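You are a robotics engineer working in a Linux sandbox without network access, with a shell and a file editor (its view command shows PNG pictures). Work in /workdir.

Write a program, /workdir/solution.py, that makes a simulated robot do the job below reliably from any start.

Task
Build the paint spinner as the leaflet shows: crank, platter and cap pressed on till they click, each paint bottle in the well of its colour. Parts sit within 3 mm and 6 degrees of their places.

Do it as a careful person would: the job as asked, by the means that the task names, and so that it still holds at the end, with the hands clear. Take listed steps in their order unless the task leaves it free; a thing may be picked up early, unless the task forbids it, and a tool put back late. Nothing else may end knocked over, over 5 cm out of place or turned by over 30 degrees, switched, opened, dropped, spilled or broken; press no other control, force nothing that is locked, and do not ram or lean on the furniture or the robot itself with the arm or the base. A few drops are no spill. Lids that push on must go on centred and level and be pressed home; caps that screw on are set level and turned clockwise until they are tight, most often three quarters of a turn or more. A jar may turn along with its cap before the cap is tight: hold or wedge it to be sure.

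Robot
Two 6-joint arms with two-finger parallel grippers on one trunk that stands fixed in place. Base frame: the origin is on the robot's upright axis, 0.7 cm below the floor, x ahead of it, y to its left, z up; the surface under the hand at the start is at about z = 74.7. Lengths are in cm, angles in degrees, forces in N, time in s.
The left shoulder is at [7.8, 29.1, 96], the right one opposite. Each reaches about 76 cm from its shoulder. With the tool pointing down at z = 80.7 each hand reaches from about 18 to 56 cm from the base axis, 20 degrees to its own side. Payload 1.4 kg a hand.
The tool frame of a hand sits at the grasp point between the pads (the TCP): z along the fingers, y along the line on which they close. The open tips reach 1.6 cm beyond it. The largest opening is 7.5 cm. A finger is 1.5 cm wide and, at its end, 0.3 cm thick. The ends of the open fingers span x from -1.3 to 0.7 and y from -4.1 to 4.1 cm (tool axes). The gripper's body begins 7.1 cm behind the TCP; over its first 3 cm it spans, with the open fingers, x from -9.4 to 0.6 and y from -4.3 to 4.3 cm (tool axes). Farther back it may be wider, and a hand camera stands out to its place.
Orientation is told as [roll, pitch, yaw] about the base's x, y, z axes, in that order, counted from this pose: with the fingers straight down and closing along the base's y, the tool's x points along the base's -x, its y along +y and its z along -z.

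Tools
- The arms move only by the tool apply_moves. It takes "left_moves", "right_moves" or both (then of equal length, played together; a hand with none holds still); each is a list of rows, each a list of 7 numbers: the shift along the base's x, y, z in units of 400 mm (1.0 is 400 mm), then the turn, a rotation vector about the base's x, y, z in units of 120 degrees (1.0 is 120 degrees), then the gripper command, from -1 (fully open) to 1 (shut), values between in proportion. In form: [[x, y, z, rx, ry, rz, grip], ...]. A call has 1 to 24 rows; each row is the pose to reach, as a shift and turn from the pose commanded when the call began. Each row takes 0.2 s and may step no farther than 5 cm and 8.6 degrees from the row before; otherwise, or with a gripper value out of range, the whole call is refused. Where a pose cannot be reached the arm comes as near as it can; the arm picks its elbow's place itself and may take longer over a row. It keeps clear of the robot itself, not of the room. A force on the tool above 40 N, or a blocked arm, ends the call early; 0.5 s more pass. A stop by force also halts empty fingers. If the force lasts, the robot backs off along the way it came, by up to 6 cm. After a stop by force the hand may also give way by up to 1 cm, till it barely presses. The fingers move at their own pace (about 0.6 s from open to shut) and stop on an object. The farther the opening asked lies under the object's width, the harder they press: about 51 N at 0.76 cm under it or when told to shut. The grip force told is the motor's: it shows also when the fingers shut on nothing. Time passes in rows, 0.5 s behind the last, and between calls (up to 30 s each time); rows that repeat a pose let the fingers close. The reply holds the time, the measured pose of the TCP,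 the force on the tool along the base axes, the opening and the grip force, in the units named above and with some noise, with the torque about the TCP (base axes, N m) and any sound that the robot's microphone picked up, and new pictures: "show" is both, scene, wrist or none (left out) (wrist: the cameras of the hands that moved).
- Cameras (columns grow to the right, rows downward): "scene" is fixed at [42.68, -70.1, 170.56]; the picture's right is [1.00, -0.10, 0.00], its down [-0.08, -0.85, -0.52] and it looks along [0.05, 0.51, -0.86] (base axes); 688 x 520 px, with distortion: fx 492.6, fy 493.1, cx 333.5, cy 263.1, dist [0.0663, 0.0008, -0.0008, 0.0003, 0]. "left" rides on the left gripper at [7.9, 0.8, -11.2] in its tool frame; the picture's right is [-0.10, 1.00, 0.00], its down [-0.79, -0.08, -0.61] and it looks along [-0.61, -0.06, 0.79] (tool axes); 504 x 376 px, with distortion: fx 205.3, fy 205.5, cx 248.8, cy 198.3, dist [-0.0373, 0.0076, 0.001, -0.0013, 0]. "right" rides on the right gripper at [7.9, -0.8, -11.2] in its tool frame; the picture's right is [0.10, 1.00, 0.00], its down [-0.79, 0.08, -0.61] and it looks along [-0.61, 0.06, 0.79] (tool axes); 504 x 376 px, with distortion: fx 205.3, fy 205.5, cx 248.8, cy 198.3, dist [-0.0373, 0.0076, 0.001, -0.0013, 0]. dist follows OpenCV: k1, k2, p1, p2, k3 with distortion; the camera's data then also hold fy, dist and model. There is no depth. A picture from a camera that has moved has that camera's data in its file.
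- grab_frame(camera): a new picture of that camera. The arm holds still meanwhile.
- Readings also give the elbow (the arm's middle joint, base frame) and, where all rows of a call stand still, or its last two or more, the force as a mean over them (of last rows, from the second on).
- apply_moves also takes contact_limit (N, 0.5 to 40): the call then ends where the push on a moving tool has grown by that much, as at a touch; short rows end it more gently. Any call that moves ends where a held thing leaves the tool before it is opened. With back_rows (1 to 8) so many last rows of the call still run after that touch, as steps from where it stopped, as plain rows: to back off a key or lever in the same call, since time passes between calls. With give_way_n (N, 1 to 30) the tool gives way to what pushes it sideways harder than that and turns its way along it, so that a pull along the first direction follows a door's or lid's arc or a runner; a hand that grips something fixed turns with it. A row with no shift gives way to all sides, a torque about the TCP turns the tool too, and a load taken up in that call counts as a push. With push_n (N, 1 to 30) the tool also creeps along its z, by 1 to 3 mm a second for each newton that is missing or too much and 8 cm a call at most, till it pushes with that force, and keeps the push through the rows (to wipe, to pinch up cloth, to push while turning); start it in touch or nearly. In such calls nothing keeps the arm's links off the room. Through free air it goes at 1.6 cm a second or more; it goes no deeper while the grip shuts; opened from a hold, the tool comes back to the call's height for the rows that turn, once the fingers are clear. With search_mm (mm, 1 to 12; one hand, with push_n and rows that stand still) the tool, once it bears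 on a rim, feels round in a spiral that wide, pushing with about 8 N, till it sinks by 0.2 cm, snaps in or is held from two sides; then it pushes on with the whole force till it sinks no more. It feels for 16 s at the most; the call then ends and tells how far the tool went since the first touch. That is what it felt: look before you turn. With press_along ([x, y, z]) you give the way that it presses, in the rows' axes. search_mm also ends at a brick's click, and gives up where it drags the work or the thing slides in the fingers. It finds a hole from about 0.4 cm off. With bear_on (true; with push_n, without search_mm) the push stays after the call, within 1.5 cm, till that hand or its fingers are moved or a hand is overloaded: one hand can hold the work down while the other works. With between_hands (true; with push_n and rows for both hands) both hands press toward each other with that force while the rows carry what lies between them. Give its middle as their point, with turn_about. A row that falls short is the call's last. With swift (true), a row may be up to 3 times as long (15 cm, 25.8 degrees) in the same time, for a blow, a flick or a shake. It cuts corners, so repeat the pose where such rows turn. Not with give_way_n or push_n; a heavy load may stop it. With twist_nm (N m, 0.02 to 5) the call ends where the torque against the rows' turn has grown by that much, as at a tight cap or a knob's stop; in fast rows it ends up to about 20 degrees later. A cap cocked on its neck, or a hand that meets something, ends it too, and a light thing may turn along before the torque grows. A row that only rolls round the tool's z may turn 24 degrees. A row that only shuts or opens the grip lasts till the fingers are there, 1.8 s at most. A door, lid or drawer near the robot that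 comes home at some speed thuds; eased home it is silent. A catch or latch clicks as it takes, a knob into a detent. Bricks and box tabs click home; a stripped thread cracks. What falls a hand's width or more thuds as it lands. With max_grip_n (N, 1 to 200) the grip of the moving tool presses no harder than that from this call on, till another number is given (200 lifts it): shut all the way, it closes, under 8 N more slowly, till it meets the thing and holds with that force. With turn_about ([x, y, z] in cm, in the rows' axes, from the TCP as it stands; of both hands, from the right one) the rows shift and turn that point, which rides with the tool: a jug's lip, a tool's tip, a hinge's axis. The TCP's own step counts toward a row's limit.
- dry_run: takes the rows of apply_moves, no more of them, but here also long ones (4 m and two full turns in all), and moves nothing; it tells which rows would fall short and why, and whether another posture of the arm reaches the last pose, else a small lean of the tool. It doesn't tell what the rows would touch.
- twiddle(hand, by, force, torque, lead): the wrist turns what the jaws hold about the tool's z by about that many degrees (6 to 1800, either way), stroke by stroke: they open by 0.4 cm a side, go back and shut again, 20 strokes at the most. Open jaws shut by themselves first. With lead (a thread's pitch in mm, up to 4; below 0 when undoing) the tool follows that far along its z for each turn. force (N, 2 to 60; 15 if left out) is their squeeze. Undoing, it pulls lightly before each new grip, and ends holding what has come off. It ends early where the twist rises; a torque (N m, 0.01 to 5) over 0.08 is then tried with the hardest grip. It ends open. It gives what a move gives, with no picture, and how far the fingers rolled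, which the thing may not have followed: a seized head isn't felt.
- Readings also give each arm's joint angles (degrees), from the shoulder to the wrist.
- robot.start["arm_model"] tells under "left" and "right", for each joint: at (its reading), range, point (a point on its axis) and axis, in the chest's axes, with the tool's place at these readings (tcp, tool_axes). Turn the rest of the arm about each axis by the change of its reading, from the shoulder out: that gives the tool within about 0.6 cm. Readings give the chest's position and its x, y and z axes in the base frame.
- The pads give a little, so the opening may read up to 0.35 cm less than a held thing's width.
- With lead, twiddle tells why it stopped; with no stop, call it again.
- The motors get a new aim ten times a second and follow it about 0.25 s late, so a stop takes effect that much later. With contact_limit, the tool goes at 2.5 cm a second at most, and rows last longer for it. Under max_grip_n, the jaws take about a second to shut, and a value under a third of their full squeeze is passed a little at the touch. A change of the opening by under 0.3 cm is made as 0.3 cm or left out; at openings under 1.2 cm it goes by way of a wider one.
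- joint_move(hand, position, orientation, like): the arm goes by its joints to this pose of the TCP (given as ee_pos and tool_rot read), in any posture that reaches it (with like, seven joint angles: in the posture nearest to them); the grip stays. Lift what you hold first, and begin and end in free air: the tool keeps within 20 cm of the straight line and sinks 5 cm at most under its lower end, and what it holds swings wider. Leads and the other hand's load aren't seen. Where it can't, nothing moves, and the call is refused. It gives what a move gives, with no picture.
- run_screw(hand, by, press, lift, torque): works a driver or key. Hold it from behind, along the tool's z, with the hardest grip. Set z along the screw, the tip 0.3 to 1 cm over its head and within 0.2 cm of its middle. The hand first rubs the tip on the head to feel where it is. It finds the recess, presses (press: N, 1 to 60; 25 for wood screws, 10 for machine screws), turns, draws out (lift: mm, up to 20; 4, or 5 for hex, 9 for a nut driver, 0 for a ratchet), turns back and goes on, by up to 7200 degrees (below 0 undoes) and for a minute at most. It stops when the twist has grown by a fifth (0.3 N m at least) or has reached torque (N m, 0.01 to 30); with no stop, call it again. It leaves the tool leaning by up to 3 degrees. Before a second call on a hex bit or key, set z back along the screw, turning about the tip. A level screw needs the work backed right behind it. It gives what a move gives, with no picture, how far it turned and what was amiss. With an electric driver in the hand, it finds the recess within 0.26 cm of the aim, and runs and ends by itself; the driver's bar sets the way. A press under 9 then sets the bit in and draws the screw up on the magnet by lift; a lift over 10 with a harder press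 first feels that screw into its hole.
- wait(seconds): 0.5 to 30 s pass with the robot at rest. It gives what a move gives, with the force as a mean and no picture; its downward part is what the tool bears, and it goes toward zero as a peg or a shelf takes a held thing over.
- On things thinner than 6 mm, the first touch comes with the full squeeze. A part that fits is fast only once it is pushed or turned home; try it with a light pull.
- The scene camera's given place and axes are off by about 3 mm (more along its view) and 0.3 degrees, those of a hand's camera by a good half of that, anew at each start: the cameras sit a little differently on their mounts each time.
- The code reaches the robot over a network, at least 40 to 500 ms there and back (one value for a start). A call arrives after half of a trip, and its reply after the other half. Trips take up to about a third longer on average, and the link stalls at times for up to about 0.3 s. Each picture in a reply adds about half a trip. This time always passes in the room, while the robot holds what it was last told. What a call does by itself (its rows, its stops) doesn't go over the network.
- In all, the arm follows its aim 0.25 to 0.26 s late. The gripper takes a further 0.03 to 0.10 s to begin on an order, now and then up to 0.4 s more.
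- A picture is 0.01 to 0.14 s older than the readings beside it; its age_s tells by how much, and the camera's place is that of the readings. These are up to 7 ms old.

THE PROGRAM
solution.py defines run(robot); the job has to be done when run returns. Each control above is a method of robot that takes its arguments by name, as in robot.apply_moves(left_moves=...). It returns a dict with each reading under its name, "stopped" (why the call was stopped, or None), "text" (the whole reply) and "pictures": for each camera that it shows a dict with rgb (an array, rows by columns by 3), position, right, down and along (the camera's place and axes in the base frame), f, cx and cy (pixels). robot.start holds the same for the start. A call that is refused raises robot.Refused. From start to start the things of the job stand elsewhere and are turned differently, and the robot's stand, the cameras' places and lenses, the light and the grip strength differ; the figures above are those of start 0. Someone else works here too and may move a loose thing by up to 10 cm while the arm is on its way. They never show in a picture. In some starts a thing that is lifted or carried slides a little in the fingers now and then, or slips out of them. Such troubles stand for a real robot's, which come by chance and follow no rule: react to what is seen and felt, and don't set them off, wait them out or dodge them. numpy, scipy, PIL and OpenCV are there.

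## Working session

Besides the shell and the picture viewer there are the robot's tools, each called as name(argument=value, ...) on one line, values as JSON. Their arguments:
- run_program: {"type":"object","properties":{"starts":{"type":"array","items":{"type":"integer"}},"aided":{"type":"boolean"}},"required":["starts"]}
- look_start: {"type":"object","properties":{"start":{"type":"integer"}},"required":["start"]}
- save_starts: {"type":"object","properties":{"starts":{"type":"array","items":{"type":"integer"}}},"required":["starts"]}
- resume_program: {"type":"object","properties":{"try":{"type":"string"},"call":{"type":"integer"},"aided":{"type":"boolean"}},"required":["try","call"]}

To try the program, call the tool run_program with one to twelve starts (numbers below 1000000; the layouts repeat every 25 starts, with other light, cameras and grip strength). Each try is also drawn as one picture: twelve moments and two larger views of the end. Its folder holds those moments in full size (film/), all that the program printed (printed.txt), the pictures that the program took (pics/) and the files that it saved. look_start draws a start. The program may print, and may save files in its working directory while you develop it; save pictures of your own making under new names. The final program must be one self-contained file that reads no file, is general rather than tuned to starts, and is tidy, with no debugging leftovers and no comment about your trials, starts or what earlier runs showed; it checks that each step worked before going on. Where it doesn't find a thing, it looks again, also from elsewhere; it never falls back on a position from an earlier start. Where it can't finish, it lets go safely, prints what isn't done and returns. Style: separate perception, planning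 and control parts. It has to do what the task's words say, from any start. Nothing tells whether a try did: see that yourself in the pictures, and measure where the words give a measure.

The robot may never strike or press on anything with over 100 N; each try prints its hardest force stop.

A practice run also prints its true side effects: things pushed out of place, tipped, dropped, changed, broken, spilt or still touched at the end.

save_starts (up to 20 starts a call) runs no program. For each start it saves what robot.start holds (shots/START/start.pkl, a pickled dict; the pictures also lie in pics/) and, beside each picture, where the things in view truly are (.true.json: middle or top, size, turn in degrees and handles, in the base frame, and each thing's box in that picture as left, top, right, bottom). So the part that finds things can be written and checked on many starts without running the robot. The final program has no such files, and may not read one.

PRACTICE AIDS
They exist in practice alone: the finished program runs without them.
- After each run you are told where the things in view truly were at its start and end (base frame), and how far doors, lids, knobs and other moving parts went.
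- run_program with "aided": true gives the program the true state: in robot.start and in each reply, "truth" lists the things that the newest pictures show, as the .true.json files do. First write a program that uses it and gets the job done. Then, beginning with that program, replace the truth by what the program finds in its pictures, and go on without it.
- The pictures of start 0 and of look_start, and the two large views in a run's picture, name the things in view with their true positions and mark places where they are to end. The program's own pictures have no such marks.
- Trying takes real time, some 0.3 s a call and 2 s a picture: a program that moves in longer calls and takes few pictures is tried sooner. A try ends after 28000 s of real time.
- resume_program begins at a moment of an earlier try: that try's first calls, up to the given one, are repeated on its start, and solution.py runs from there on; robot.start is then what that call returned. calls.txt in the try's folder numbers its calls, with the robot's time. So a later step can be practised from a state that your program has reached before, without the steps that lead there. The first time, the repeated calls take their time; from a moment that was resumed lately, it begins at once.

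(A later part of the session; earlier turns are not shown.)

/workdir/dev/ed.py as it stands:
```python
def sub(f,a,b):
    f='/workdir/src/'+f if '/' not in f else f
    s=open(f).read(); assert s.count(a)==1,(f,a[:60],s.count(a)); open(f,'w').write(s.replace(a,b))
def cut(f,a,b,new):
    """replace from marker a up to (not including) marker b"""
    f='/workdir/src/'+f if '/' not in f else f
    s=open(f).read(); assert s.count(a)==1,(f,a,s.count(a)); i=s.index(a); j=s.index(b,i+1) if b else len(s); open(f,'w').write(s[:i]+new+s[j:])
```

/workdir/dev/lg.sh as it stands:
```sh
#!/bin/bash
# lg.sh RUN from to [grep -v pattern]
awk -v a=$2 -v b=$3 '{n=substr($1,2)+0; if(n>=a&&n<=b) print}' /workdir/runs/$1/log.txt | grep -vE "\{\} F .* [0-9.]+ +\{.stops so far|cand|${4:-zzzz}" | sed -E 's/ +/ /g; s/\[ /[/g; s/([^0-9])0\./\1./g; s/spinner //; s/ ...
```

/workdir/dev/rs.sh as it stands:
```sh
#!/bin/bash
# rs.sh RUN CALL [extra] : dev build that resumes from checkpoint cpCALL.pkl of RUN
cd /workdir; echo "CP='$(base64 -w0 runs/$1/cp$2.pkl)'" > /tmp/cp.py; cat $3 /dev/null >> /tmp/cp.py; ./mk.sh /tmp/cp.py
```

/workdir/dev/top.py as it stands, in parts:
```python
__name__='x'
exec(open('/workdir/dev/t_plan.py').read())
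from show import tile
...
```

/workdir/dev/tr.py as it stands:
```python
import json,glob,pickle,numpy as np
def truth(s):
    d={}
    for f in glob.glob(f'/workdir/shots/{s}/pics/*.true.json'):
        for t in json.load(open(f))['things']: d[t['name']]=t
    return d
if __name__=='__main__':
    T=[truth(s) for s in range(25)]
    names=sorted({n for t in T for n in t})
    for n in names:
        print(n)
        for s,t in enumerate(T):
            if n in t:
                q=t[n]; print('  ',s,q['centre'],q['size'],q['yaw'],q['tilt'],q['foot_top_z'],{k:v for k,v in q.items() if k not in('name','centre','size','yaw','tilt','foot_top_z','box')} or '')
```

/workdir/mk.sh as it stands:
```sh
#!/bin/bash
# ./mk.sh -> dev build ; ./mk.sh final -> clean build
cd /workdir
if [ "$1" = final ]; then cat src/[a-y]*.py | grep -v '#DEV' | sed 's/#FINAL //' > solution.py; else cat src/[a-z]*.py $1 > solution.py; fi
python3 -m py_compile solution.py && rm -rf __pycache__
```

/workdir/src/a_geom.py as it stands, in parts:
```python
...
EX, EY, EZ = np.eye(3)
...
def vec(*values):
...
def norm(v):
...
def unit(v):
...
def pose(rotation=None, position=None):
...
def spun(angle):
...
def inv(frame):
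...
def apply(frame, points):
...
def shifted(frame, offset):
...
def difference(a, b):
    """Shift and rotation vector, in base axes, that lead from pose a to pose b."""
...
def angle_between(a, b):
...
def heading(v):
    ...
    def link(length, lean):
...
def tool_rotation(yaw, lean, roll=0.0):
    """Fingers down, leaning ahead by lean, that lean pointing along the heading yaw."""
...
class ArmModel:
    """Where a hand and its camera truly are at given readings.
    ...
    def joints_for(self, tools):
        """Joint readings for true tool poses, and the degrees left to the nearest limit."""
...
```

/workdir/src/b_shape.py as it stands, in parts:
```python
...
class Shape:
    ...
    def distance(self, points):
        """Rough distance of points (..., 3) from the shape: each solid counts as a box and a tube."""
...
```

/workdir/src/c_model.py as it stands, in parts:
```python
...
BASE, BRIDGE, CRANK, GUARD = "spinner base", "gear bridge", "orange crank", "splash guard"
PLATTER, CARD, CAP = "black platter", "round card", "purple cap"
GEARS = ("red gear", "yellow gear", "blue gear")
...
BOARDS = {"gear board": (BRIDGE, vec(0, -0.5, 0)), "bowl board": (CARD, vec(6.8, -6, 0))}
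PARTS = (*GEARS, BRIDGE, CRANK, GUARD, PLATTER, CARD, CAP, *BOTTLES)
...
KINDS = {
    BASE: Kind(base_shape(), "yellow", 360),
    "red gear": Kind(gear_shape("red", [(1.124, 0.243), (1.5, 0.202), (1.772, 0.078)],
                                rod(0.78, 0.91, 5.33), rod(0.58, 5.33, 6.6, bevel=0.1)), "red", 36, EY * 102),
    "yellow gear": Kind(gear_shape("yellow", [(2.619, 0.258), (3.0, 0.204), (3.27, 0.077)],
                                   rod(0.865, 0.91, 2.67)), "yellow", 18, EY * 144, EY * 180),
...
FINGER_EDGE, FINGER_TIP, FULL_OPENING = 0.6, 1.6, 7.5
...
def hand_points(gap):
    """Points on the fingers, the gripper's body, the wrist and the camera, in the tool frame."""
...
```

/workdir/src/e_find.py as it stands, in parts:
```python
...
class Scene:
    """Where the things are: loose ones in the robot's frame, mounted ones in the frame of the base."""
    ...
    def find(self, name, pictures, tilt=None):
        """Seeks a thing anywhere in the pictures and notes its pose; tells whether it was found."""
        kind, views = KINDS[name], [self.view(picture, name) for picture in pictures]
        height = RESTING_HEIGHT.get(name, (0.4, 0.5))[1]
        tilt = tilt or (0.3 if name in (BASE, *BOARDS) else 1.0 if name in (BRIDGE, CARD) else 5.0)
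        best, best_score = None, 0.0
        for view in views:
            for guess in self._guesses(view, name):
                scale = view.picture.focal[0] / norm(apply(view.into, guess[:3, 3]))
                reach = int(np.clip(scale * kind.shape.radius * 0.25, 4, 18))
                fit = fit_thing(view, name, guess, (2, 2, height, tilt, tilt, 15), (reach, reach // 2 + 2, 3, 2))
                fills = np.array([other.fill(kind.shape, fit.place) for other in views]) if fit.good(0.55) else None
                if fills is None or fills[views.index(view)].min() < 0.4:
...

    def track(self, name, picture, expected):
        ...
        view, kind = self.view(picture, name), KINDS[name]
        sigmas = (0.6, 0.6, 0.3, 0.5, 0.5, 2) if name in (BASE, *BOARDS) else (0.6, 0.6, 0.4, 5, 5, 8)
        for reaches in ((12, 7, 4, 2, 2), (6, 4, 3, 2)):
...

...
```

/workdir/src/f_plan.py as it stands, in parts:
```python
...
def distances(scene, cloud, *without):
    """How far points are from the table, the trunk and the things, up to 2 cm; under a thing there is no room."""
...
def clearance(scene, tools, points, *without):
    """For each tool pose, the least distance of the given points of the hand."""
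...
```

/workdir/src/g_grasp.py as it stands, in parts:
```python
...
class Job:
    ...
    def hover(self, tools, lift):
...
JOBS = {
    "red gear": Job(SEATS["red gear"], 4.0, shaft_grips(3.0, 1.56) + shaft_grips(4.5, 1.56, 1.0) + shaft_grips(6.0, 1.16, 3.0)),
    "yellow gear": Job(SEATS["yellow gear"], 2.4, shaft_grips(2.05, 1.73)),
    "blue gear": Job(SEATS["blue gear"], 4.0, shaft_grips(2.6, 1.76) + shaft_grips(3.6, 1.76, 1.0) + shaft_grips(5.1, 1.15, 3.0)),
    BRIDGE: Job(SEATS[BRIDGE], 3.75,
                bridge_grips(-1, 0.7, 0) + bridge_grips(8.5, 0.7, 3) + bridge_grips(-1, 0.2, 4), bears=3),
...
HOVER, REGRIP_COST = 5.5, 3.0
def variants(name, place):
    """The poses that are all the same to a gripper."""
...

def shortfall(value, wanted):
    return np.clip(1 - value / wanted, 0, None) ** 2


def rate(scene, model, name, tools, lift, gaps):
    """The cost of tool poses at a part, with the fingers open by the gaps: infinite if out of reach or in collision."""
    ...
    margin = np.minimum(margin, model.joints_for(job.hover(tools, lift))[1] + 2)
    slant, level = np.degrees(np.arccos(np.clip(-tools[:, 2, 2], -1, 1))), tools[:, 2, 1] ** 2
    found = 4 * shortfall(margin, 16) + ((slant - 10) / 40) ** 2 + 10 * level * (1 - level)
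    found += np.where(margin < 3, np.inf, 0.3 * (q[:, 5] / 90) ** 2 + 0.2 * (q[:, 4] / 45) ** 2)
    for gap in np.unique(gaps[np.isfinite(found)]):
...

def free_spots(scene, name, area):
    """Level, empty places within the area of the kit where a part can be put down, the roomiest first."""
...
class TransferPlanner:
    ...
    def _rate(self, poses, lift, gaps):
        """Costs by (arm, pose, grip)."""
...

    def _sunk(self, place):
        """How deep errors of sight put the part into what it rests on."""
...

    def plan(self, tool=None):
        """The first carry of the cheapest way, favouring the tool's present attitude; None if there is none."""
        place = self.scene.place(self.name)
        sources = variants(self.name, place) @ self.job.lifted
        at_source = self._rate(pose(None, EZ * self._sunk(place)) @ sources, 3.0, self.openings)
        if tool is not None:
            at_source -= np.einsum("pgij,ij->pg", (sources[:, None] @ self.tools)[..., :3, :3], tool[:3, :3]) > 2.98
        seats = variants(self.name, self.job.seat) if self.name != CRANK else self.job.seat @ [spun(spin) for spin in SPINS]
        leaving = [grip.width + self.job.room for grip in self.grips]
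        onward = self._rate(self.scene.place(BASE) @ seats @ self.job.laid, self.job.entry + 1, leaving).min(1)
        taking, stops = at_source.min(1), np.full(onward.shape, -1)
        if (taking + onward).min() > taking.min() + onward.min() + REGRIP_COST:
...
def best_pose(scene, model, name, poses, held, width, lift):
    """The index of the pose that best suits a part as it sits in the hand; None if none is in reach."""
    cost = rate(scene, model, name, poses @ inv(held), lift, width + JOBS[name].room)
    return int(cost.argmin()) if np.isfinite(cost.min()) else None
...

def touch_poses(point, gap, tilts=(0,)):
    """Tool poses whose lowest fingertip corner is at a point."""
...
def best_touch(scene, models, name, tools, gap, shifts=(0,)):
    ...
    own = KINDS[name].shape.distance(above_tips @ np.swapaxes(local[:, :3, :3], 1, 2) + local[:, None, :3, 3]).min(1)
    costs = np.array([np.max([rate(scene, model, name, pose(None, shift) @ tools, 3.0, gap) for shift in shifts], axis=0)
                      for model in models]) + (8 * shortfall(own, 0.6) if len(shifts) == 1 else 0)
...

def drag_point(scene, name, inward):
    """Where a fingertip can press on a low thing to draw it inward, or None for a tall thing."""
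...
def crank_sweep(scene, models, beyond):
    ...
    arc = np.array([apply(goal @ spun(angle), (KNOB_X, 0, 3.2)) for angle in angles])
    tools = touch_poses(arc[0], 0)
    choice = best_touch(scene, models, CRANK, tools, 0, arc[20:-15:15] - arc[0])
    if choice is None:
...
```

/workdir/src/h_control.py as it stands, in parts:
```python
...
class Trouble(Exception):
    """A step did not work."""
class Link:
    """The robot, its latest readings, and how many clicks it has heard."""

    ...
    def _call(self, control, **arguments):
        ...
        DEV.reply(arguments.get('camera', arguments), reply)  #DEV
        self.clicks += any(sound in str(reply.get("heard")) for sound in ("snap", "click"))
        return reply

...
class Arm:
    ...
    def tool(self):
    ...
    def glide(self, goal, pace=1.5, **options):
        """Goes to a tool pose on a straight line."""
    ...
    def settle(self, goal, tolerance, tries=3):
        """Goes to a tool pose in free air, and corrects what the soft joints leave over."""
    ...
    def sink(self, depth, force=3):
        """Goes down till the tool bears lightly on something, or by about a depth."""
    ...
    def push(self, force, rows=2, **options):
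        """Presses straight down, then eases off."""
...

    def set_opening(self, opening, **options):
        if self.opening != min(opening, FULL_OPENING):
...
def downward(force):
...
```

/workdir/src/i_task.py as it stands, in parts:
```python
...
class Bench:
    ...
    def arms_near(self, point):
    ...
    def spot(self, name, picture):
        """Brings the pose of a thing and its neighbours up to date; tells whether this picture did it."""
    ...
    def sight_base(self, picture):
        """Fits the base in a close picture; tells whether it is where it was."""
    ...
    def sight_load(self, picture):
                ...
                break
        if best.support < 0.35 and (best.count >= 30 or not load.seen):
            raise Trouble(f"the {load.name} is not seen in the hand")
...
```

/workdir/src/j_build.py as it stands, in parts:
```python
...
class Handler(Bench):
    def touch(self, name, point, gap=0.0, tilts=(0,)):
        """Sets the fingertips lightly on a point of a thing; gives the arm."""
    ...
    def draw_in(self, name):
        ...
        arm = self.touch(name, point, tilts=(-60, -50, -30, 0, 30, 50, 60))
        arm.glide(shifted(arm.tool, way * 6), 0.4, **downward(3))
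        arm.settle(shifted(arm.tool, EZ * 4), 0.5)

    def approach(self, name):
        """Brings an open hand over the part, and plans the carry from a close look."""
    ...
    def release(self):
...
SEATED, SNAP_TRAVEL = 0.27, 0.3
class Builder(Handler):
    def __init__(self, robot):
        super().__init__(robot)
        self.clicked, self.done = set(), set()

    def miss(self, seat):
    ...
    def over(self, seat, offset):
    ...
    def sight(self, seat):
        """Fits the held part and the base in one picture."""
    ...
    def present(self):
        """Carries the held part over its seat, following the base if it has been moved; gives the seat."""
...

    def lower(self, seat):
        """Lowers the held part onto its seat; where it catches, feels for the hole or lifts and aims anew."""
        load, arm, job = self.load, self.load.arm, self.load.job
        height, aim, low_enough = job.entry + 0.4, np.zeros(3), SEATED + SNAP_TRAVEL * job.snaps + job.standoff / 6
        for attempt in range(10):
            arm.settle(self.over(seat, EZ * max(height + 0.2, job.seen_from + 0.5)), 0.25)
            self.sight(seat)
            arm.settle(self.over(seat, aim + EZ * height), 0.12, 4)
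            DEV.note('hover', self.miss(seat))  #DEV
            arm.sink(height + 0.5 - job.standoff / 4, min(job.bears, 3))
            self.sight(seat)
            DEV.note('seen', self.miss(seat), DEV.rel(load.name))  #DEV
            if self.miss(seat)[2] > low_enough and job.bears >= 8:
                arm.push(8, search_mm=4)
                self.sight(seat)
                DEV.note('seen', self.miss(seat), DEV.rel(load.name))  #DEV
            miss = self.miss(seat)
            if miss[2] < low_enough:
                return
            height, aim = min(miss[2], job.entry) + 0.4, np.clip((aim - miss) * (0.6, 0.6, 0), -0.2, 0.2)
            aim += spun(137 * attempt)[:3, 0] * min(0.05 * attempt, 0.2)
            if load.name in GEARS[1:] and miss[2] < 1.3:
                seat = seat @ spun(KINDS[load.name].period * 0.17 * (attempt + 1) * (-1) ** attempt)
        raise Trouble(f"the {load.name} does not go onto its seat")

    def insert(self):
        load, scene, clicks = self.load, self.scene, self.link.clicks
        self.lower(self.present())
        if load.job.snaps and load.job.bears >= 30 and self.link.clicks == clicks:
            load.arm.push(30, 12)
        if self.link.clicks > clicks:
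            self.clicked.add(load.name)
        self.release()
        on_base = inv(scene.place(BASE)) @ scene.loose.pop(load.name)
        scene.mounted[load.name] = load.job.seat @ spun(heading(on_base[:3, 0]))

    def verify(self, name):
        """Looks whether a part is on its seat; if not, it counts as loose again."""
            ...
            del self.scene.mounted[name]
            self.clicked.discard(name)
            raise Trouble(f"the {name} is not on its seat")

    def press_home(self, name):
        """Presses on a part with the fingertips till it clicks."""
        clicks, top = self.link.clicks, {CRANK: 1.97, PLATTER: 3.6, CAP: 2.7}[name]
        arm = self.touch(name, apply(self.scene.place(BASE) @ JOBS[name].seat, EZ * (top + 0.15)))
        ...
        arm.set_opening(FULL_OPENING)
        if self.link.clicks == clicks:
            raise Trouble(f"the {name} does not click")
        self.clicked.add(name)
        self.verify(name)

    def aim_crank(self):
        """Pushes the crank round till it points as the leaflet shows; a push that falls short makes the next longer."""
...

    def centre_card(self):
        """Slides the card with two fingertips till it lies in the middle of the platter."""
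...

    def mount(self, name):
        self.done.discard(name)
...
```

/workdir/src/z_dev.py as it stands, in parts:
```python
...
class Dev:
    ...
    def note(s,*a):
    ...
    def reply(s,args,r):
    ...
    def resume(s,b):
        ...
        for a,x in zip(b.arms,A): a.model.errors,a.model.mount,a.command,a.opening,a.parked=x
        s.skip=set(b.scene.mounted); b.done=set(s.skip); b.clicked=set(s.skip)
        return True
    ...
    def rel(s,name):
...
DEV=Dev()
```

```bash
cd /workdir && cat > /tmp/e.py <<'EOF'
import sys; sys.path.insert(0,'/workdir/dev')
from ed import sub,cut
sub('h_control.py','''        self.clicks += any(sound in str(reply.get("heard")) for sound in ("snap", "click"))
''','''        heard = str(reply.get("heard"))
        self.clicks += heard.count("snap") + heard.count("click") - heard.count("pop")
''')
sub('h_control.py','and how many clicks it has heard.','and how many parts it has heard click home and not pop out again.')
sub('e_find.py','''        sigmas = (0.6, 0.6, 0.3, 0.5, 0.5, 2) if name in (BASE, *BOARDS) else (0.6, 0.6, 0.4, 5, 5, 8)''',
'''        sigmas = (0.6, 0.6, 0.3, 0.5, 0.5, 2) if name in (BASE, BRIDGE, *BOARDS) else (0.6, 0.6, 0.4, 5, 5, 8)''')
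sub('e_find.py','''1.0 if name in (BRIDGE, CARD) else 5.0)''','''1.0 if name == BRIDGE else 5.0)''')
sub('i_task.py','''(best.count >= 30 or not load.seen):''','''(not load.seen or best.count >= 30 and load.name != CARD):''')
# planner
sub('g_grasp.py','''def rate(scene, model, name, tools, lift, gaps):''','''def rate(scene, model, name, tools, lift, gaps, least_margin=3.0):''')
sub('g_grasp.py','''np.where(margin < 3, np.inf''','''np.where(margin < least_margin, np.inf''')
sub('g_grasp.py','''    slant, level = np.degrees(np.arccos(np.clip(-tools[:, 2, 2], -1, 1))), tools[:, 2, 1] ** 2
    found = 4 * shortfall(margin, 16) + ((slant - 10) / 40) ** 2''','''    level = tools[:, 2, 1] ** 2
    found = 4 * shortfall(margin, 16) + ((slant(tools) - 10) / 40) ** 2''')
sub('g_grasp.py','''def shortfall(value, wanted):''','''def slant(tools):
    return np.degrees(np.arccos(np.clip(-tools[..., 2, 2], -1, 1)))


def shortfall(value, wanted):''')
sub('g_grasp.py','''poses @ inv(held), lift, width + JOBS[name].room)''','''poses @ inv(held), lift, width + JOBS[name].room, -2.0)''')
sub('g_grasp.py','''            at_source -= np.einsum("pgij,ij->pg", (sources[:, None] @ self.tools)[..., :3, :3], tool[:3, :3]) > 2.98
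''','''            from_here = inv(tool) @ self.job.hover(sources[:, None] @ self.tools, HOVER)
            at_source -= (np.trace(from_here, 0, 2, 3) > 3.98) & (np.linalg.norm(from_here[..., :3, 3], axis=2) < 3)
''')
sub('g_grasp.py','''        onward = self._rate(self.scene.place(BASE) @ seats @ self.job.laid, self.job.entry + 1, leaving).min(1)
''','''        seats = self.scene.place(BASE) @ seats @ self.job.laid
        onward = self._rate(seats, self.job.entry + 1, leaving).min(1)
        if self.job.bears >= 30:
            onward += np.clip(slant(seats[0] @ self.tools) / 10 - 4, 0, None) ** 2
''')
# build
sub('j_build.py','''        arm.glide(shifted(arm.tool, way * 6), 0.4, **downward(3))
''','''        for _ in range(4):  #DEV
            start = arm.tool; arm.glide(shifted(arm.tool, way * 1.2), 0.1, **downward(3)); DEV.note('drawn', *difference(start, arm.tool), arm.joints)  #DEV
''')
sub('j_build.py','''        self.clicked, self.done = set(), set()
''','''        self.done, self.strokes = set(), 0

    @property
    def all_clicked(self):
        return self.link.clicks >= sum(JOBS[name].snaps for name in self.scene.mounted)
''')
cut('j_build.py','    def lower(self, seat):','    def verify(self','''    def lower(self, seat):
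        """Lowers the held part onto its seat; where it catches, feels for the hole or lifts and aims anew."""
        load, arm, job = self.load, self.load.arm, self.load.job
        height, aim, low_enough = job.entry + 0.4, np.zeros(3), SEATED + SNAP_TRAVEL * job.snaps + job.standoff / 6
        for attempt in range(10):
            arm.settle(self.over(seat, EZ * max(height + 0.2, job.seen_from + 0.5)), 0.25)
            self.sight(seat)
            arm.settle(self.over(seat, aim + EZ * height), 0.12, 4)
            DEV.note('hover', self.miss(seat))  #DEV
            arm.sink(height + 0.5 - job.standoff / 4, min(job.bears, 3))
            self.sight(seat)
            DEV.note('seen', self.miss(seat), DEV.rel(load.name))  #DEV
            if self.miss(seat)[2] > low_enough and job.bears >= 8 and slant(arm.tool) < 36:
                arm.push(8, search_mm=4)
                self.sight(seat)
                DEV.note('seen', self.miss(seat), DEV.rel(load.name))  #DEV
            miss = self.miss(seat)
            if miss[2] < low_enough or attempt and load.name in GEARS and 1.3 < miss[2] < job.entry - 1.2:
                return
            height, aim = min(miss[2], job.entry) + 0.4, np.clip((aim - miss) * (0.6, 0.6, 0), -0.2, 0.2)
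            aim += spun(137 * attempt)[:3, 0] * min(0.05 * attempt, 0.2)
            if load.name in GEARS[1:] and miss[2] < 1.3:
                seat = seat @ spun(KINDS[load.name].period * 0.17 * (attempt + 1) * (-1) ** attempt)
        raise Trouble(f"the {load.name} does not go onto its seat")

    def insert(self):
        load, scene, clicks = self.load, self.scene, self.link.clicks
        self.lower(self.present())
        if load.job.snaps and load.job.bears >= 30 and self.link.clicks == clicks and slant(load.arm.tool) < 36:
            load.arm.push(30, 12)
        self.release()
        on_base = inv(scene.place(BASE)) @ scene.loose.pop(load.name)
        scene.mounted[load.name] = load.job.seat @ spun(heading(on_base[:3, 0]))

''')
sub('j_build.py','''            self.clicked.discard(name)
''','')
sub('j_build.py','''        clicks, top = self.link.clicks, {CRANK: 1.97, PLATTER: 3.6, CAP: 2.7}[name]''','''        top = {CRANK: 1.97, PLATTER: 3.6, CAP: 2.7}[name]''')
sub('j_build.py','''        if self.link.clicks == clicks:
            raise Trouble(f"the {name} does not click")
        self.clicked.add(name)
        self.verify(name)
''','''        if not self.all_clicked:
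            if name == CAP:
                self.stroke_card()
            raise Trouble(f"the {name} does not click")
        self.verify(name)
''')
cut('j_build.py','    def centre_card(self):','    def mount(self','''    def stroke_card(self):
        """Draws the card outward with a fingertip and slides it back, so that it drops over the platter's boss."""
        seat = self.scene.place(BASE) @ JOBS[CARD].seat @ spun(-90 + 137 * self.strokes)
        self.strokes += 1
        arm = self.touch(CARD, apply(seat, (3.4, 0, 0.15)))
        start = arm.tool
        for travel in (1.1, -1.2):
            arm.glide(shifted(start, seat[:3, 0] * travel), 0.1, **downward(2))
            DEV.note('stroke', (arm.tool - start)[:3, 3] @ seat[:3, :3])  #DEV
        arm.settle(shifted(arm.tool, EZ * 3.5), 0.6)
        arm.set_opening(FULL_OPENING)

    def seat_card(self):
        for _ in range(3):
            place = inv(JOBS[CARD].seat) @ self.scene.mounted[CARD]
            if norm(place[:2, 3]) < 0.15 and (angle_between(place[:3, 2], EZ) < 0.8 or place[2, 3] < 0.1):
                return
            self.stroke_card()
            self.verify(CARD)

    def finish(self, name):
        """Checks a part that has been set on its seat, and does what it still needs."""
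        self.verify(name)
        if name == CRANK:
            self.aim_crank()
        if name == CARD:
            self.seat_card()
        if JOBS[name].snaps and not self.all_clicked:
            self.press_home(name)

''')
sub('z_dev.py','b.clicked=set(s.skip)','b.link.clicks=sum(JOBS[n].snaps for n in s.skip)')
EOF
python3 /tmp/e.py && ./mk.sh && dev/rs.sh 017_start6 75
```

```text
(no output)
```

resume_program(try="017_start6", call=75, aided=true)

```text
start 6: the program ran to its end; ended at 179 s after 37 calls; force stops 0; side effects: none; picture: runs/021_start6/film.png
truly, at the start (base frame, cm): spinner base middle [48.6, -1.5, 76.3], turned -91.0 degrees; red gear middle [28.6, -34.3, 76.8], turned -129.0 degrees; yellow gear middle [77.0, -34.6, 74.6], turned 60.0 degrees; blue gear middle [53.2, -39.6, 76.9], turned -91.0 degrees; gear bridge middle [44.3, -31.9, 76.1], turned -91.0 degrees; splash guard middle [63.0, 42.4, 76.3], turned -136.0 degrees; round card middle [42.9, 25.7, 76.3], turned -91.0 degrees; red paint bottle middle [30.7, -12.7, 77.4], turned -41.0 degrees; yellow paint bottle middle [55.0, -54.5, 77.4], turned 77.0 degrees; blue paint bottle middle [62.2, -12.8, 77.4], turned 179.0 degrees; orange crank middle [58.5, -22.5, 74.8], turned -164.0 degrees; black platter middle [55.9, 25.5, 75.8], turned -91.0 degrees; purple cap middle [36.4, 7.0, 74.6], turned 30.0 degrees; gear board middle [44.8, -31.9, 74.3], turned -91.0 degrees; bowl board middle [49.0, 32.4, 75.2], turned -91.0 degrees
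truly, at the end (base frame, cm): spinner base middle [48.6, -1.5, 76.3], turned -91.0 degrees; red gear middle [51.3, 4.4, 78.6], turned 10.0 degrees; yellow gear middle [77.0, -34.6, 74.6], turned 60.0 degrees; blue gear middle [53.2, -39.6, 76.9], turned -91.0 degrees; gear bridge middle [44.3, -31.9, 76.1], turned -91.0 degrees; splash guard middle [63.0, 42.4, 76.3], turned -136.0 degrees; round card middle [42.9, 25.7, 76.3], turned -91.0 degrees; red paint bottle middle [30.7, -12.7, 77.4], turned -41.0 degrees; yellow paint bottle middle [55.0, -54.5, 77.4], turned 77.0 degrees; blue paint bottle middle [62.2, -12.8, 77.4], turned 179.0 degrees; orange crank middle [58.5, -22.5, 74.8], turned -164.0 degrees; black platter middle [55.9, 25.5, 75.8], turned -91.0 degrees; purple cap middle [36.4, 7.0, 74.6], turned 30.0 degrees; gear board middle [44.8, -31.9, 74.3], turned -91.0 degrees
Stopped: the yellow gear is out of reach.
Not done: yellow gear, blue gear, gear bridge, orange crank, splash guard, black platter, round card, purple cap, blue paint bottle, yellow paint bottle, red paint bottle.
```

```bash
cd /workdir && dev/lg.sh 021_start6 75 90 "zzz" 210 | head; cat > /tmp/t.py <<'EOF'
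import os; os.environ['OPENBLAS_NUM_THREADS']='1'
import sys; sys.path.insert(0,'/workdir/dev')
from t_plan import *
table,loose,mounted,area,tints,A,c,n=pickle.load(open('/workdir/runs/017_start6/cp75.pkl','rb'))
m=ArmModel('right',A[1][1]); m.errors=A[1][0]
sc=Scene(); sc.table=table; sc.loose=loose; sc.mounted=mounted
print(table, loose['yellow gear'][:3,3])
def reach(lean,tilt,spin,h,gap=0):
    best=None
    for r in np.arange(60,80,.1):
        p=vec(6+r,-30,table+h)
        t=pose(tool_rotation(spin,lean,tilt),p)@pose(None,-vec(0,0,FINGER_TIP))
        q,mar=m.joints_for(t)
        if mar>0: best=(round(r,1),q.round(),round(apply(t,hand_points(gap))[:,2].min()-table,1))
    return best
for lean in (45,50,55,60): print(lean,reach(lean,0,0,1.5))
for tilt in (50,60,70,75,80):
  for lean in (0,10,20):
    print(tilt,lean,max([reach(lean,tilt,sp,1.2) or (0,) for sp in range(-130,-50,5)],key=lambda x:x[0]))
EOF
python3 /tmp/t.py; python3 - <<'EOF'
import pickle
s=pickle.load(open('/workdir/shots/6/start.pkl','rb'))
for j in s['arm_model']['right']['joints'] if 'joints' in s['arm_model']['right'] else s['arm_model']['right'].items(): print(j)
EOF
```

```text
[77] ===== yellow gear
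[79] fit#27 track yellow gear .96 57 err [.52 -.34 -.43] tilt 1.8/0 yaw -7.9
[79] TROUBLE the yellow gear is out of reach
[83] fit#28 track yellow gear .93 54 err [.64 -.18 -.22] tilt 2.0/0 yaw -7.6
[83] TROUBLE the yellow gear is out of reach
[87] fit#29 track yellow gear .93 54 err [.71 -.46 -.28] tilt .7/0 yaw -8.2
[87] TROUBLE the yellow gear is out of reach
73.60842425839344 [ 77.66 -35.11  72.81]
45 (np.float64(68.4), array([ 1., 76., 41., 15., -2., -1.]), np.float64(1.1))
50 (np.float64(70.2), array([ 1., 78., 41.,  8., -2., -1.]), np.float64(1.0))
55 (np.float64(71.8), array([ 1., 80., 41.,  1., -2., -1.]), np.float64(0.1))
60 (np.float64(73.2), array([ 1., 81., 41., -6., -2., -1.]), np.float64(-1.3))
50 0 (np.float64(73.4), array([   0.,   82.,   41.,    5.,  -13., -100.]), np.float64(1.0))
50 10 (np.float64(73.2), array([  1.,  82.,  41.,   5., -16., -94.]), np.float64(0.9))
50 20 (np.float64(73.4), array([  2.,  82.,  40.,   4., -19., -88.]), np.float64(0.9))
60 0 (np.float64(75.5), array([  1.,  86.,  40.,  -9., -15., -98.]), np.float64(1.0))
60 10 (np.float64(75.4), array([  1.,  86.,  41.,  -9., -16., -93.]), np.float64(0.9))
60 20 (np.float64(75.5), array([  2.,  87.,  40., -11., -18., -88.]), np.float64(0.9))
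70 0 (np.float64(76.5), array([  1.,  91.,  40., -24., -16., -96.]), np.float64(-0.2))
70 10 (np.float64(76.5), array([  1.,  91.,  40., -24., -17., -93.]), np.float64(-0.2))
70 20 (np.float64(76.5), array([  2.,  91.,  40., -25., -18., -89.]), np.float64(-0.4))
75 0 (np.float64(76.6), array([  1.,  94.,  40., -32., -17., -95.]), np.float64(-0.9))
75 10 (np.float64(76.6), array([  1.,  94.,  40., -32., -17., -92.]), np.float64(-1.0))
75 20 (np.float64(76.6), array([  1.,  94.,  40., -32., -18., -89.]), np.float64(-1.1))
80 0 (np.float64(76.4), array([  1.,  97.,  39., -39., -17., -93.]), np.float64(-1.7))
80 10 (np.float64(76.4), array([  1.,  97.,  39., -39., -17., -92.]), np.float64(-1.7))
80 20 (np.float64(76.4), array([  1.,  97.,  39., -40., -18., -90.]), np.float64(-1.8))
('at', [15.55, 12.62, 0.0, 95.98, 71.09, 89.61, 15.34])
('range', [[-148.0, 173.0], [-88.0, 118.0], [0.0, 0.0], [2.0, 175.0], [-88.0, 88.0], [2.0, 178.0], [-118.0, 118.0]])
('point', [[6.0, -30.0, -4.09], [7.93, -29.46, 0.0], [7.93, -29.46, 0.0], [13.48, -27.91, 25.76], [37.7, -21.18, 23.63], [41.54, -20.11, 16.25], [37.75, -21.14, 12.7]])
('axis', [[0.0, 0.0, 1.0], [-0.2681, 0.9634, 0.0], [0.0, 0.0, 0.0], [-0.2681, 0.9634, 0.0], [-0.2681, 0.9634, 0.0], [-0.9634, -0.2681, -0.0053], [0.0033, 0.0081, -1.0]])
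('slides', [False, False, False, False, False, False, False])
('tcp', [33.39, -21.05, -0.41])
('tool_axes', [[-1.0, -0.0037, -0.0033], [-0.0038, 1.0, 0.0081], [0.0033, 0.0081, -1.0]])
```

```bash
cd /workdir && cat > /tmp/e.py <<'EOF'
import sys; sys.path.insert(0,'/workdir/dev')
from ed import sub,cut
cut('g_grasp.py','    def _sunk(self, place):','    def plan(self, tool','')
sub('g_grasp.py','''        place = self.scene.place(self.name)
        sources = variants(self.name, place) @ self.job.lifted
        at_source = self._rate(pose(None, EZ * self._sunk(place)) @ sources, 3.0, self.openings)''','''        sources = variants(self.name, self.scene.place(self.name)) @ self.job.lifted
        at_source = self._rate(pose(None, EZ * sunk(self.scene, self.name)) @ sources, 3.0, self.openings)''')
sub('g_grasp.py','''def rate(scene,''','''def sunk(scene, name):
    """How deep errors of sight put a part into what it rests on."""
    return float(np.clip(-distances(scene, apply(scene.place(name), KINDS[name].shape.points), *PARTS).min(), 0, 1))


def rate(scene,''')
sub('g_grasp.py','''    costs = np.array([np.max([rate(scene, model, name, pose(None, shift) @ tools,''','''    tools = pose(None, EZ * sunk(scene, name) * (name in scene.loose)) @ tools
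    costs = np.array([np.max([rate(scene, model, name, pose(None, shift) @ tools,''')
EOF
python3 /tmp/e.py && echo "STOP='blue gear'" > /tmp/stop.py && dev/rs.sh 017_start6 75 /tmp/stop.py
```

```text
(no output)
```

resume_program(try="017_start6", call=75, aided=true)

```text
start 6: the program ran to its end; ended at 334 s after 108 calls; force stops 2, the hardest at 42 N; side effects: none; picture: runs/022_start6/film.png
truly, at the start (base frame, cm): spinner base middle [48.6, -1.5, 76.3], turned -91.0 degrees; red gear middle [28.6, -34.3, 76.8], turned -129.0 degrees; yellow gear middle [77.0, -34.6, 74.6], turned 60.0 degrees; blue gear middle [53.2, -39.6, 76.9], turned -91.0 degrees; gear bridge middle [44.3, -31.9, 76.1], turned -91.0 degrees; splash guard middle [63.0, 42.4, 76.3], turned -136.0 degrees; round card middle [42.9, 25.7, 76.3], turned -91.0 degrees; red paint bottle middle [30.7, -12.7, 77.4], turned -41.0 degrees; yellow paint bottle middle [55.0, -54.5, 77.4], turned 77.0 degrees; blue paint bottle middle [62.2, -12.8, 77.4], turned 179.0 degrees; orange crank middle [58.5, -22.5, 74.8], turned -164.0 degrees; black platter middle [55.9, 25.5, 75.8], turned -91.0 degrees; purple cap middle [36.4, 7.0, 74.6], turned 30.0 degrees; gear board middle [44.8, -31.9, 74.3], turned -91.0 degrees; bowl board middle [49.0, 32.4, 75.2], turned -91.0 degrees
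truly, at the end (base frame, cm): spinner base middle [48.6, -1.5, 76.3], turned -91.0 degrees; red gear middle [51.3, 4.4, 78.6], turned 10.0 degrees; yellow gear middle [78.9, -34.7, 74.6], turned 63.0 degrees; blue gear middle [52.1, -39.2, 76.9], turned -96.0 degrees; gear bridge middle [43.9, -30.8, 76.1], turned -96.0 degrees; splash guard middle [63.0, 42.4, 76.3], turned -136.0 degrees; round card middle [42.9, 25.7, 76.3], turned -91.0 degrees; red paint bottle middle [30.7, -12.7, 77.4], turned -41.0 degrees; yellow paint bottle middle [55.0, -54.5, 77.4], turned 77.0 degrees; blue paint bottle middle [62.2, -12.8, 77.4], turned 179.0 degrees; orange crank middle [58.7, -22.6, 74.8], turned -169.0 degrees; black platter middle [55.9, 25.5, 75.8], turned -91.0 degrees; purple cap middle [36.4, 7.0, 74.6], turned 30.0 degrees; gear board middle [44.4, -30.9, 74.3], turned -96.0 degrees
Stopped: the yellow gear is out of reach.
Not done: yellow gear, blue gear, gear bridge, orange crank, splash guard, black platter, round card, purple cap, blue paint bottle, yellow paint bottle, red paint bottle.
```

```bash
cd /workdir && dev/lg.sh 022_start6 75 125 "held0|held3|held.05" 210 | head -50
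```

```text
[77] ===== yellow gear
[79] fit#27 track yellow gear .91 53 err [.57 -.33 -.39] tilt 1.4/0 yaw -7.9
[82] fit#28 track yellow gear .95 99 err [.18 -.21 .06] tilt .7/0 yaw -8.5
[84] . r 3 [. . .] {'max_grip_n': 200} F [4.9, .1, -1.7] gap .00 37.60 
[87] . r 5 [. . .] {'push_n': 2} F [-2.3, .1, 4.8] gap .00 37.10 
[88] . r 4 [. . .] {'push_n': 2} F [-4.8, -.4, 4.7] gap .00 36.80 
[89] . r 15 [-1.19 .07 -.01] {'push_n': 3} F [6.4, .0, 5.7] gap .00 37.10 
[89] drawn [-.19 .01 .89] [-.26 -3.3 -.04] [-3.91 69.89 63.26 -15.34 2.12 2.01]
[90] . r 15 [-1.19 .07 -.01] {'push_n': 3} F [6.3, -.4, 7.1] gap .00 36.90 
[90] drawn [-.59 -.03 1.58] [-.44 -6.01 .01] [-4. 65.68 73.57 -27.46 2.21 2.04]
[91] . r 15 [-1.19 .07 -.01] {'push_n': 3} F [7.2, -1.2, 9.0] gap .00 37.60 
[91] drawn [-1.01 .1 2.37] [-.7 -9.15 .07] [-3.99 61.7 85.43 -44.51 2.26 2.06]
[92] . r 15 [-1.19 .07 -.01] {'push_n': 3} F [4.3, 1.1, 7.5] gap .00 37.20 
[92] drawn [-1.39 .07 2.35] [-.73 -9.44 -.03] [-4.03 59.73 94.9 -61.48 2.27 2.07]
[97] fit#29 track yellow gear .89 55 err [.48 -.24 -.15] tilt 1.5/0 yaw -8.1
[100] fit#30 track yellow gear .96 93 err [.5 -.3 .25] tilt .7/0 yaw -8.5
[102] . r 3 [. . .] {'max_grip_n': 200} F [-4.4, .8, .3] gap .00 40.00 
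[104] . r 5 [. . .] {'push_n': 2} F [.7, 1.0, 1.7] gap .00 39.00 
[105] . r 4 [. . .] {'push_n': 2} F [-5.2, .0, 4.0] gap .00 39.40 
[106] . r 15 [-1.19 .07 -.01] {'push_n': 3} F [-.5, .6, 6.9] gap .00 39.10 
[106] drawn [-.07 .11 -.43] [-.4 -5.6 .12] [-3.75 75.14 54.12 -10.46 1.86 2.29]
[107] . r 15 [-1.19 .07 -.01] {'push_n': 3} F [7.9, .2, 7.3] gap .00 39.60 
[107] drawn [-.71 .04 2.1 ] [-.72 -7.83 .22] [-3.78 68.87 69.06 -26.98 2.01 2.53]
[108] . r 15 [-1.19 .07 -.01] {'push_n': 3} F [5.2, .2, 7.3] gap .00 39.60 
[108] drawn [-1.27 .03 2.74] [-.79 -10.43 .04] [-3.87 64.13 83.14 -46.79 2.13 2.59]
[109] . r 15 [-1.19 .07 -.01] {'push_n': 3} F [6.6, .0, 7.0] gap .00 39.60 
[109] drawn [-1.55 .11 2.46] [-.8 -10.45 -.06] [-3.85 62.62 92.87 -65.5 2.05 2.6 ]
[110] . r 7 [-.02 . 4.01] {} F [-1.6, .5, 4.0] gap .00 .10 row 5 (right hand): the force on the tool passed its limit at 42 N (the readings are from 
[114] fit#31 track yellow gear .93 59 err [.46 -.24 -.19] tilt 1.1/0 yaw -7.8
[114] TROUBLE the yellow gear is out of reach
[118] fit#32 track yellow gear .93 58 err [.64 -.21 -.18] tilt 1.6/0 yaw -8.0
[121] fit#33 track yellow gear .93 106 err [.28 -.34 .08] tilt .6/0 yaw -8.8
[123] . r 3 [. . .] {'max_grip_n': 200} F [4.7, -.6, -.5] gap .00 43.10 
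```

```bash
cd /workdir && cat > /tmp/e.py <<'EOF'
import sys; sys.path.insert(0,'/workdir/dev')
from ed import sub,cut
cut('g_grasp.py','def rate(scene,','def free_spots','''def rate(scene, model, name, tools, lift, gaps, least_margin=3.0):
    """The cost of tool poses at a part, with the fingers open by the gaps: infinite if out of reach or in collision."""
    job, cost = JOBS[name], np.full(tools.shape[:-2], np.inf)
    gaps = np.broadcast_to(gaps, cost.shape)
    askew = tools[..., 2, 1] ** 2 * (gaps > 0)
    sane = (tools[..., 2, 2] < -0.15) & (abs(askew - 0.6) > 0.2)
    tools, gaps, askew = tools[sane], gaps[sane], askew[sane]
    q, margin = model.joints_for(tools)
    margin = np.minimum(margin, model.joints_for(job.hover(tools, lift))[1] + 2)
    found = 4 * shortfall(margin, 16) + ((slant(tools) - 10) / 40) ** 2 + 10 * askew * (1 - askew)
    found += np.where(margin < least_margin, np.inf, 0.3 * (q[:, 5] / 90) ** 2 + 0.2 * (q[:, 4] / 45) ** 2)
    for gap in np.unique(gaps[np.isfinite(found)]):
        points = hand_points(gap)
        if job.standoff and gap:
            points = np.concatenate([points, points - EZ * job.standoff])
        tips, body = points[:, 2] > -0.5, points[:, 2] < -9
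        for group, least, wanted, weight in ((tips, 0, 0.6, 4), (~tips, 0, 1.4, 6), (body, 0.9, 2.5, 6))[:2 if gap else 3]:
            rows = np.isfinite(found) & (gaps == gap)
            room = clearance(scene, tools[rows], points[group], name)
            found[rows] += np.where(room < least, np.inf, weight * shortfall(room, wanted))
    cost[sane] = found
    return cost


''')
cut('g_grasp.py','def touch_poses(','def drag_point','''def touch_poses(point, tilts=(0,)):
    """Tool poses in which the lowest corner of the shut fingertips is at a point."""
    return np.array([pose(tool_rotation(spin, lean, tilt), point) @ pose(None, (-0.5 * np.sign(lean), 0.2 * np.sign(tilt), -FINGER_TIP))
                     for spin in SPINS for tilt in tilts for lean in range(0, 21 if tilt else 56, 5)])


def best_touch(scene, models, name, tools, shifts=(0,)):
    """The arm and the index of the tool pose that suit best at all the shifts; None if none is in reach."""
    above_tips = hand_points(0)[hand_points(0)[:, 2] < 0.5]
    local = inv(scene.place(name)) @ tools
    own = KINDS[name].shape.distance(above_tips @ np.swapaxes(local[:, :3, :3], 1, 2) + local[:, None, :3, 3]).min(1)
    tools = pose(None, EZ * sunk(scene, name) * (name in scene.loose)) @ tools
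    costs = np.array([np.max([rate(scene, model, name, pose(None, shift) @ tools, 3.0, 0) for shift in shifts], axis=0)
                      for model in models]) + (8 * shortfall(own, 0.6) if len(shifts) == 1 else 0)
    return np.unravel_index(costs.argmin(), costs.shape) if np.isfinite(costs.min()) else None


''')
sub('g_grasp.py','''    tools = touch_poses(arc[0], 0)
    choice = best_touch(scene, models, CRANK, tools, 0, arc''','''    tools = touch_poses(arc[0])
    choice = best_touch(scene, models, CRANK, tools, arc''')
cut('j_build.py','    def touch(self','    def approach','''    def touch(self, name, point, tilts=(0,), shifts=(0,)):
        """Sets the shut fingertips lightly on a point of a thing, with room for the shifts; gives the arm."""
        tools = touch_poses(point, tilts)
        choice = best_touch(self.scene, self.models, name, tools, shifts)
        if choice is None:
            raise Trouble(f"the {name} is out of reach")
        arm, tool, before = self.arms[choice[0]], tools[choice[1]], self.scene.place(name)
        DEV.note('touch', name, arm.hand, slant(tool), arm.model.joints_for(tool))  #DEV
        arm.set_opening(FULL_OPENING)
        self.travel(arm, shifted(tool, EZ * 3.5))
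        picture = arm.picture()
        seen = self.sight_base(picture) if name in self.scene.mounted else self.spot(name, picture)
        shift = apply(self.scene.place(name) @ inv(before), point) - point if name in self.scene.mounted else \\
            self.scene.place(name)[:3, 3] - before[:3, 3]
        if not seen or norm(shift) > 2:
            raise Trouble(f"the {name} is not where it was")
        arm.settle(shifted(tool, shift + EZ * 3), 0.5)
        arm.set_opening(0, max_grip_n=200)
        arm.settle(shifted(tool, shift + EZ * 0.6), 0.15, 4)
        arm.sink(1.3, 2)
        return arm

    def draw_in(self, name):
        """Slides a thing on which no grip is to be had toward the nearer shoulder."""
        place = self.scene.place(name)
        outward = self.arms_near(place[:3, 3])[0].model.outward(place[:3, 3])
        way = -unit(outward) if norm(outward) > 38 else unit(outward)
        point = drag_point(self.scene, name, way)
        if point is None:
            raise Trouble(f"no grip on the {name} is in reach")
        self.touch(name, point, (-60, -55, -50, -40, 0, 40, 50, 55, 60)).wipe([way * 2, way * 4, way * 5.5], 3)

''')
cut('j_build.py','        arm = self.touch(CARD, apply(seat','    def seat_card','''        shifts = [seat[:3, 0] * 1.1, seat[:3, 0] * -1.2]
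        self.touch(CARD, apply(seat, (3.4, 0, 0.15)), shifts=shifts).wipe(shifts, 2)

''')
sub('h_control.py','''    def set_opening(self''','''    def wipe(self, shifts, force):
        """Slides the fingertips to places near where they bear, then lifts and opens them."""
        start = self.tool
        for shift in shifts:
            if angle_between(start[:3, 2], self.tool[:3, 2]) < 3:
                self.glide(shifted(start, shift), 0.1, **downward(force))
                DEV.note('wipe', shift, *difference(start, self.tool))  #DEV
        self.settle(pose(start[:3, :3], self.tool[:3, 3] + EZ * 3.5), 0.6)
        self.set_opening(FULL_OPENING)

    def set_opening(self''')
EOF
python3 /tmp/e.py && dev/rs.sh 017_start6 75 /tmp/stop.py
```

```text
(no output)
```

resume_program(try="017_start6", call=75, aided=true)

```text
start 6: the program ran to its end; ended at 259 s after 69 calls; force stops 0; side effects: none; picture: runs/023_start6/film.png
truly, at the start (base frame, cm): spinner base middle [48.6, -1.5, 76.3], turned -91.0 degrees; red gear middle [28.6, -34.3, 76.8], turned -129.0 degrees; yellow gear middle [77.0, -34.6, 74.6], turned 60.0 degrees; blue gear middle [53.2, -39.6, 76.9], turned -91.0 degrees; gear bridge middle [44.3, -31.9, 76.1], turned -91.0 degrees; splash guard middle [63.0, 42.4, 76.3], turned -136.0 degrees; round card middle [42.9, 25.7, 76.3], turned -91.0 degrees; red paint bottle middle [30.7, -12.7, 77.4], turned -41.0 degrees; yellow paint bottle middle [55.0, -54.5, 77.4], turned 77.0 degrees; blue paint bottle middle [62.2, -12.8, 77.4], turned 179.0 degrees; orange crank middle [58.5, -22.5, 74.8], turned -164.0 degrees; black platter middle [55.9, 25.5, 75.8], turned -91.0 degrees; purple cap middle [36.4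, 7.0, 74.6], turned 30.0 degrees; gear board middle [44.8, -31.9, 74.3], turned -91.0 degrees; bowl board middle [49.0, 32.4, 75.2], turned -91.0 degrees
truly, at the end (base frame, cm): spinner base middle [48.6, -1.5, 76.3], turned -91.0 degrees; red gear middle [51.3, 4.4, 78.6], turned 10.0 degrees; yellow gear middle [51.2, -0.1, 76.7], turned 75.0 degrees; blue gear middle [53.2, -39.6, 76.9], turned -91.0 degrees; gear bridge middle [44.3, -31.9, 76.1], turned -91.0 degrees; splash guard middle [63.0, 42.4, 76.3], turned -136.0 degrees; round card middle [42.9, 25.7, 76.3], turned -91.0 degrees; red paint bottle middle [30.7, -12.7, 77.4], turned -41.0 degrees; yellow paint bottle middle [55.0, -54.5, 77.4], turned 77.0 degrees; blue paint bottle middle [62.2, -12.8, 77.4], turned 179.0 degrees; orange crank middle [58.5, -22.5, 74.8], turned -164.0 degrees; black platter middle [55.9, 25.5, 75.8], turned -91.0 degrees; purple cap middle [36.4, 7.0, 74.6], turned 30.0 degrees; gear board middle [44.8, -31.9, 74.3], turned -91.0 degrees
Stopped: dev stop.
Not done: blue gear, gear bridge, orange crank, splash guard, black platter, round card, purple cap, blue paint bottle, yellow paint bottle, red paint bottle.
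```

```bash
cd /workdir && dev/lg.sh 023_start6 75 125 "held0|held3|held.05" 210 | head -50
```

```text
[77] ===== yellow gear
[79] fit#27 track yellow gear .91 53 err [.44 -.34 -.36] tilt 1.6/0 yaw -7.7
[79] touch yellow gear right 50.18 (array([-9.94, 76.51, 53.91, -3.02, 9.2 , -77.29]), np.float64(15.253883644804086))
[82] fit#28 track yellow gear 1.00 103 err [.24 -.06 -.06] tilt .7/0 yaw -8.3
[84] . r 3 [. . .] {'max_grip_n': 200} F [4.2, -.3, -1.9] gap .00 37.40 
[88] . r 5 [. . .] {'push_n': 2} F [1.6, -.7, 2.2] gap .00 37.00 
[89] . r 4 [. . .] {'push_n': 2} F [-5.3, .9, 5.1] gap .00 37.00 
[90] . r 4 [. . .] {'push_n': 2} F [-5.0, -.2, 5.0] gap .00 37.10 
[91] . r 23 [-1.99 .12 -.02] {'push_n': 3} F [4.3, -.5, 4.2] gap .00 37.60 
[91] wipe [-2. .14 . ] [-.42 . -.33] [-.02 -8.06 -.33]
[96] fit#29 track yellow gear .93 58 err [.6 -.34 -.5 ] tilt 1.8/0 yaw -8.6
[96] plan yellow gear right 6.84 slant 53.28 [-3. 78. 45. 1. . 2.] [. . 2.05] 3.53 None
[98] fit#30 track yellow gear .90 114 err [.32 -.43 .12] tilt .6/0 yaw -8.8
[98] plan yellow gear right 6.86 slant 54.58 [-3. 75. 51. -3. -1. 1.] [. . 2.05] 3.53 None
[106] . r 3 [. . .] {'max_grip_n': 200} F [1.9, -.5, 1.0] gap 1.60 56.00 
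[111] held change [.09 .03 -.16] [-1.61 .14 -.96]
[111] fit#35 base base .84 323 err [-.06 -.21 .51] tilt .1/0 yaw -.7
[113] fit#39 base base .80 433 err [-.09 -.22 .51] tilt .2/0 yaw -.7
[114] hover [.06 -.01 2.75]
[115] . r 13 [. . .] {'push_n': 3} F [-1.7, -.5, 5.2] gap 1.60 56.10 
[116] . r 11 [. . .] {'push_n': 3} F [-2.2, -1.7, 4.0] gap 1.60 55.80 
[117] fit#43 base base .69 456 err [-.27 -.06 .41] tilt .4/0 yaw -.5
[117] seen [-.24 .87 2.48] T [-.11 .85 2.2 ] tilt 3 yaw 164
[121] fit#47 base base .69 492 err [-.24 .04 .58] tilt .2/0 yaw -.4
[125] hover [.32 -.38 2.66]
```

```bash
cd /workdir && dev/lg.sh 023_start6 125 150 "fit#" 210 | head -50; for r in 017_start0 017_start5 017_start14 017_start15 017_start20 016_start2; do echo "# $r"; grep -E "plan |seen \[|=====" runs/$r/log.txt | awk '/=====/{printf "\n%s %s:", $4,$5} / plan /{for(i=1;i<=NF;i++) if($i=="slant") s=$(i+1)} /seen \[/{match($0,/seen \[[^]]*\]/); x=substr($0,RSTART+6,RLENGTH-7); n=split(x,a," "); printf " (%d)%s", s, a[3]}' | tr '\n' ';' | cut -c1-700; echo; done
```

```text
[125] hover [.32 -.38 2.66]
[126] . r 13 [. . .] {'push_n': 3} F [-1.4, -1.0, 4.2] gap 1.60 56.10 
[127] . r 11 [. . .] {'push_n': 3} F [-1.4, -.2, 3.9] gap 1.60 55.40 
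[128] seen [-.56 .33 2.47] T [-.5 .25 2.3 ] tilt 2 yaw 166
[136] hover [.17 -.21 2.76]
[137] . r 13 [. . .] {'push_n': 3} F [-1.6, -.5, 4.0] gap 1.60 55.90 
[138] . r 4 [. . .] {'push_n': 3} F [-5.6, -2.7, 7.6] gap 1.60 56.00 
[139] seen [-.05 .12 .05] T [-. .06 -.1 ] tilt 1 yaw 166
[143] ON BASE [-.01 .01 .01] .73 85.41 T [-. .06 . ] tilt 0 yaw 166
[143] ===== blue gear
# 017_start0
;red gear: (59)4.08 (59)4.09 (59)4.05 (59)3.42 (59)2.13 (59)3.23 (59)2.15 (59)2.43 (59)2.1 (59)3.49 (59)1. (36)3.84 (36)0.05;yellow gear: (29)0.02;blue gear: (49)0.03;gear bridge: (20)0.23;orange crank: (29)0.12;splash guard: (16)0.03;black platter: (9)0.19;round card: (73)-0.2;purple cap: (8)0.18;blue paint: (9)-0.08;yellow paint: (17)-0.05;red paint: (23)-0.02;orange crank:;purple cap:;blue paint:;yellow paint:;red paint:

# 017_start5
;red gear: (18)-0.06;yellow gear: (29)0.01;blue gear: (25)-0.;gear bridge: (14)0.13;orange crank: (40)-0.18;splash guard: (20)0.02;black platter: (16)0.19;round card: (72)-0.29;purple cap: (23)0.25;blue paint: (8)-0.12;yellow paint: (38)0.08;red paint: (24)-0.08;orange crank:;purple cap:;blue paint:;yellow paint:;red paint:

# 017_start14
;red gear: (34)0.68 (34)-0.03;yellow gear: (39)0.04;blue gear: (29)0.01;gear bridge: (35)0.12;orange crank: (30)0.13;splash guard: (15)0.01;black platter: (16)0.23;round card: (72)0.25;purple cap: (22)0.26;blue paint: (8)-0.04;yellow paint: (23)-0.01;red paint: (32)1.26 (32)0.14;orange crank:;purple cap:;blue paint:;yellow paint:;red paint:

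# 017_start15
;red gear: (36)0.01;yellow gear: (29)0.05;blue gear: (22)0.58 (22)-0.03;gear bridge: (30)2.44 (30)0.08;orange crank: (34)0.14;splash guard: (16)0.03;black platter: (7)0.23;round card:

# 017_start20
;red gear: (30)-0.03;yellow gear: (37)0.02;blue gear: (32)0.;gear bridge: (45)2. (45)2.13 (45)0.1;orange crank: (30)0.14;splash guard: (35)0.2;black platter: (23)0.18;round card:

# 016_start2
;orange crank: (10)1.74 (10)0.62 (10)0.35;splash guard: (20)0.06;black platter: (24)0.09;round card: (72)-0.22;purple cap: (29)0.13;blue paint: (9)-0.15;yellow paint: (9)-0.11;red paint: (23)-0.05;orange crank:;purple cap:;blue paint:;yellow paint:;red paint:
```

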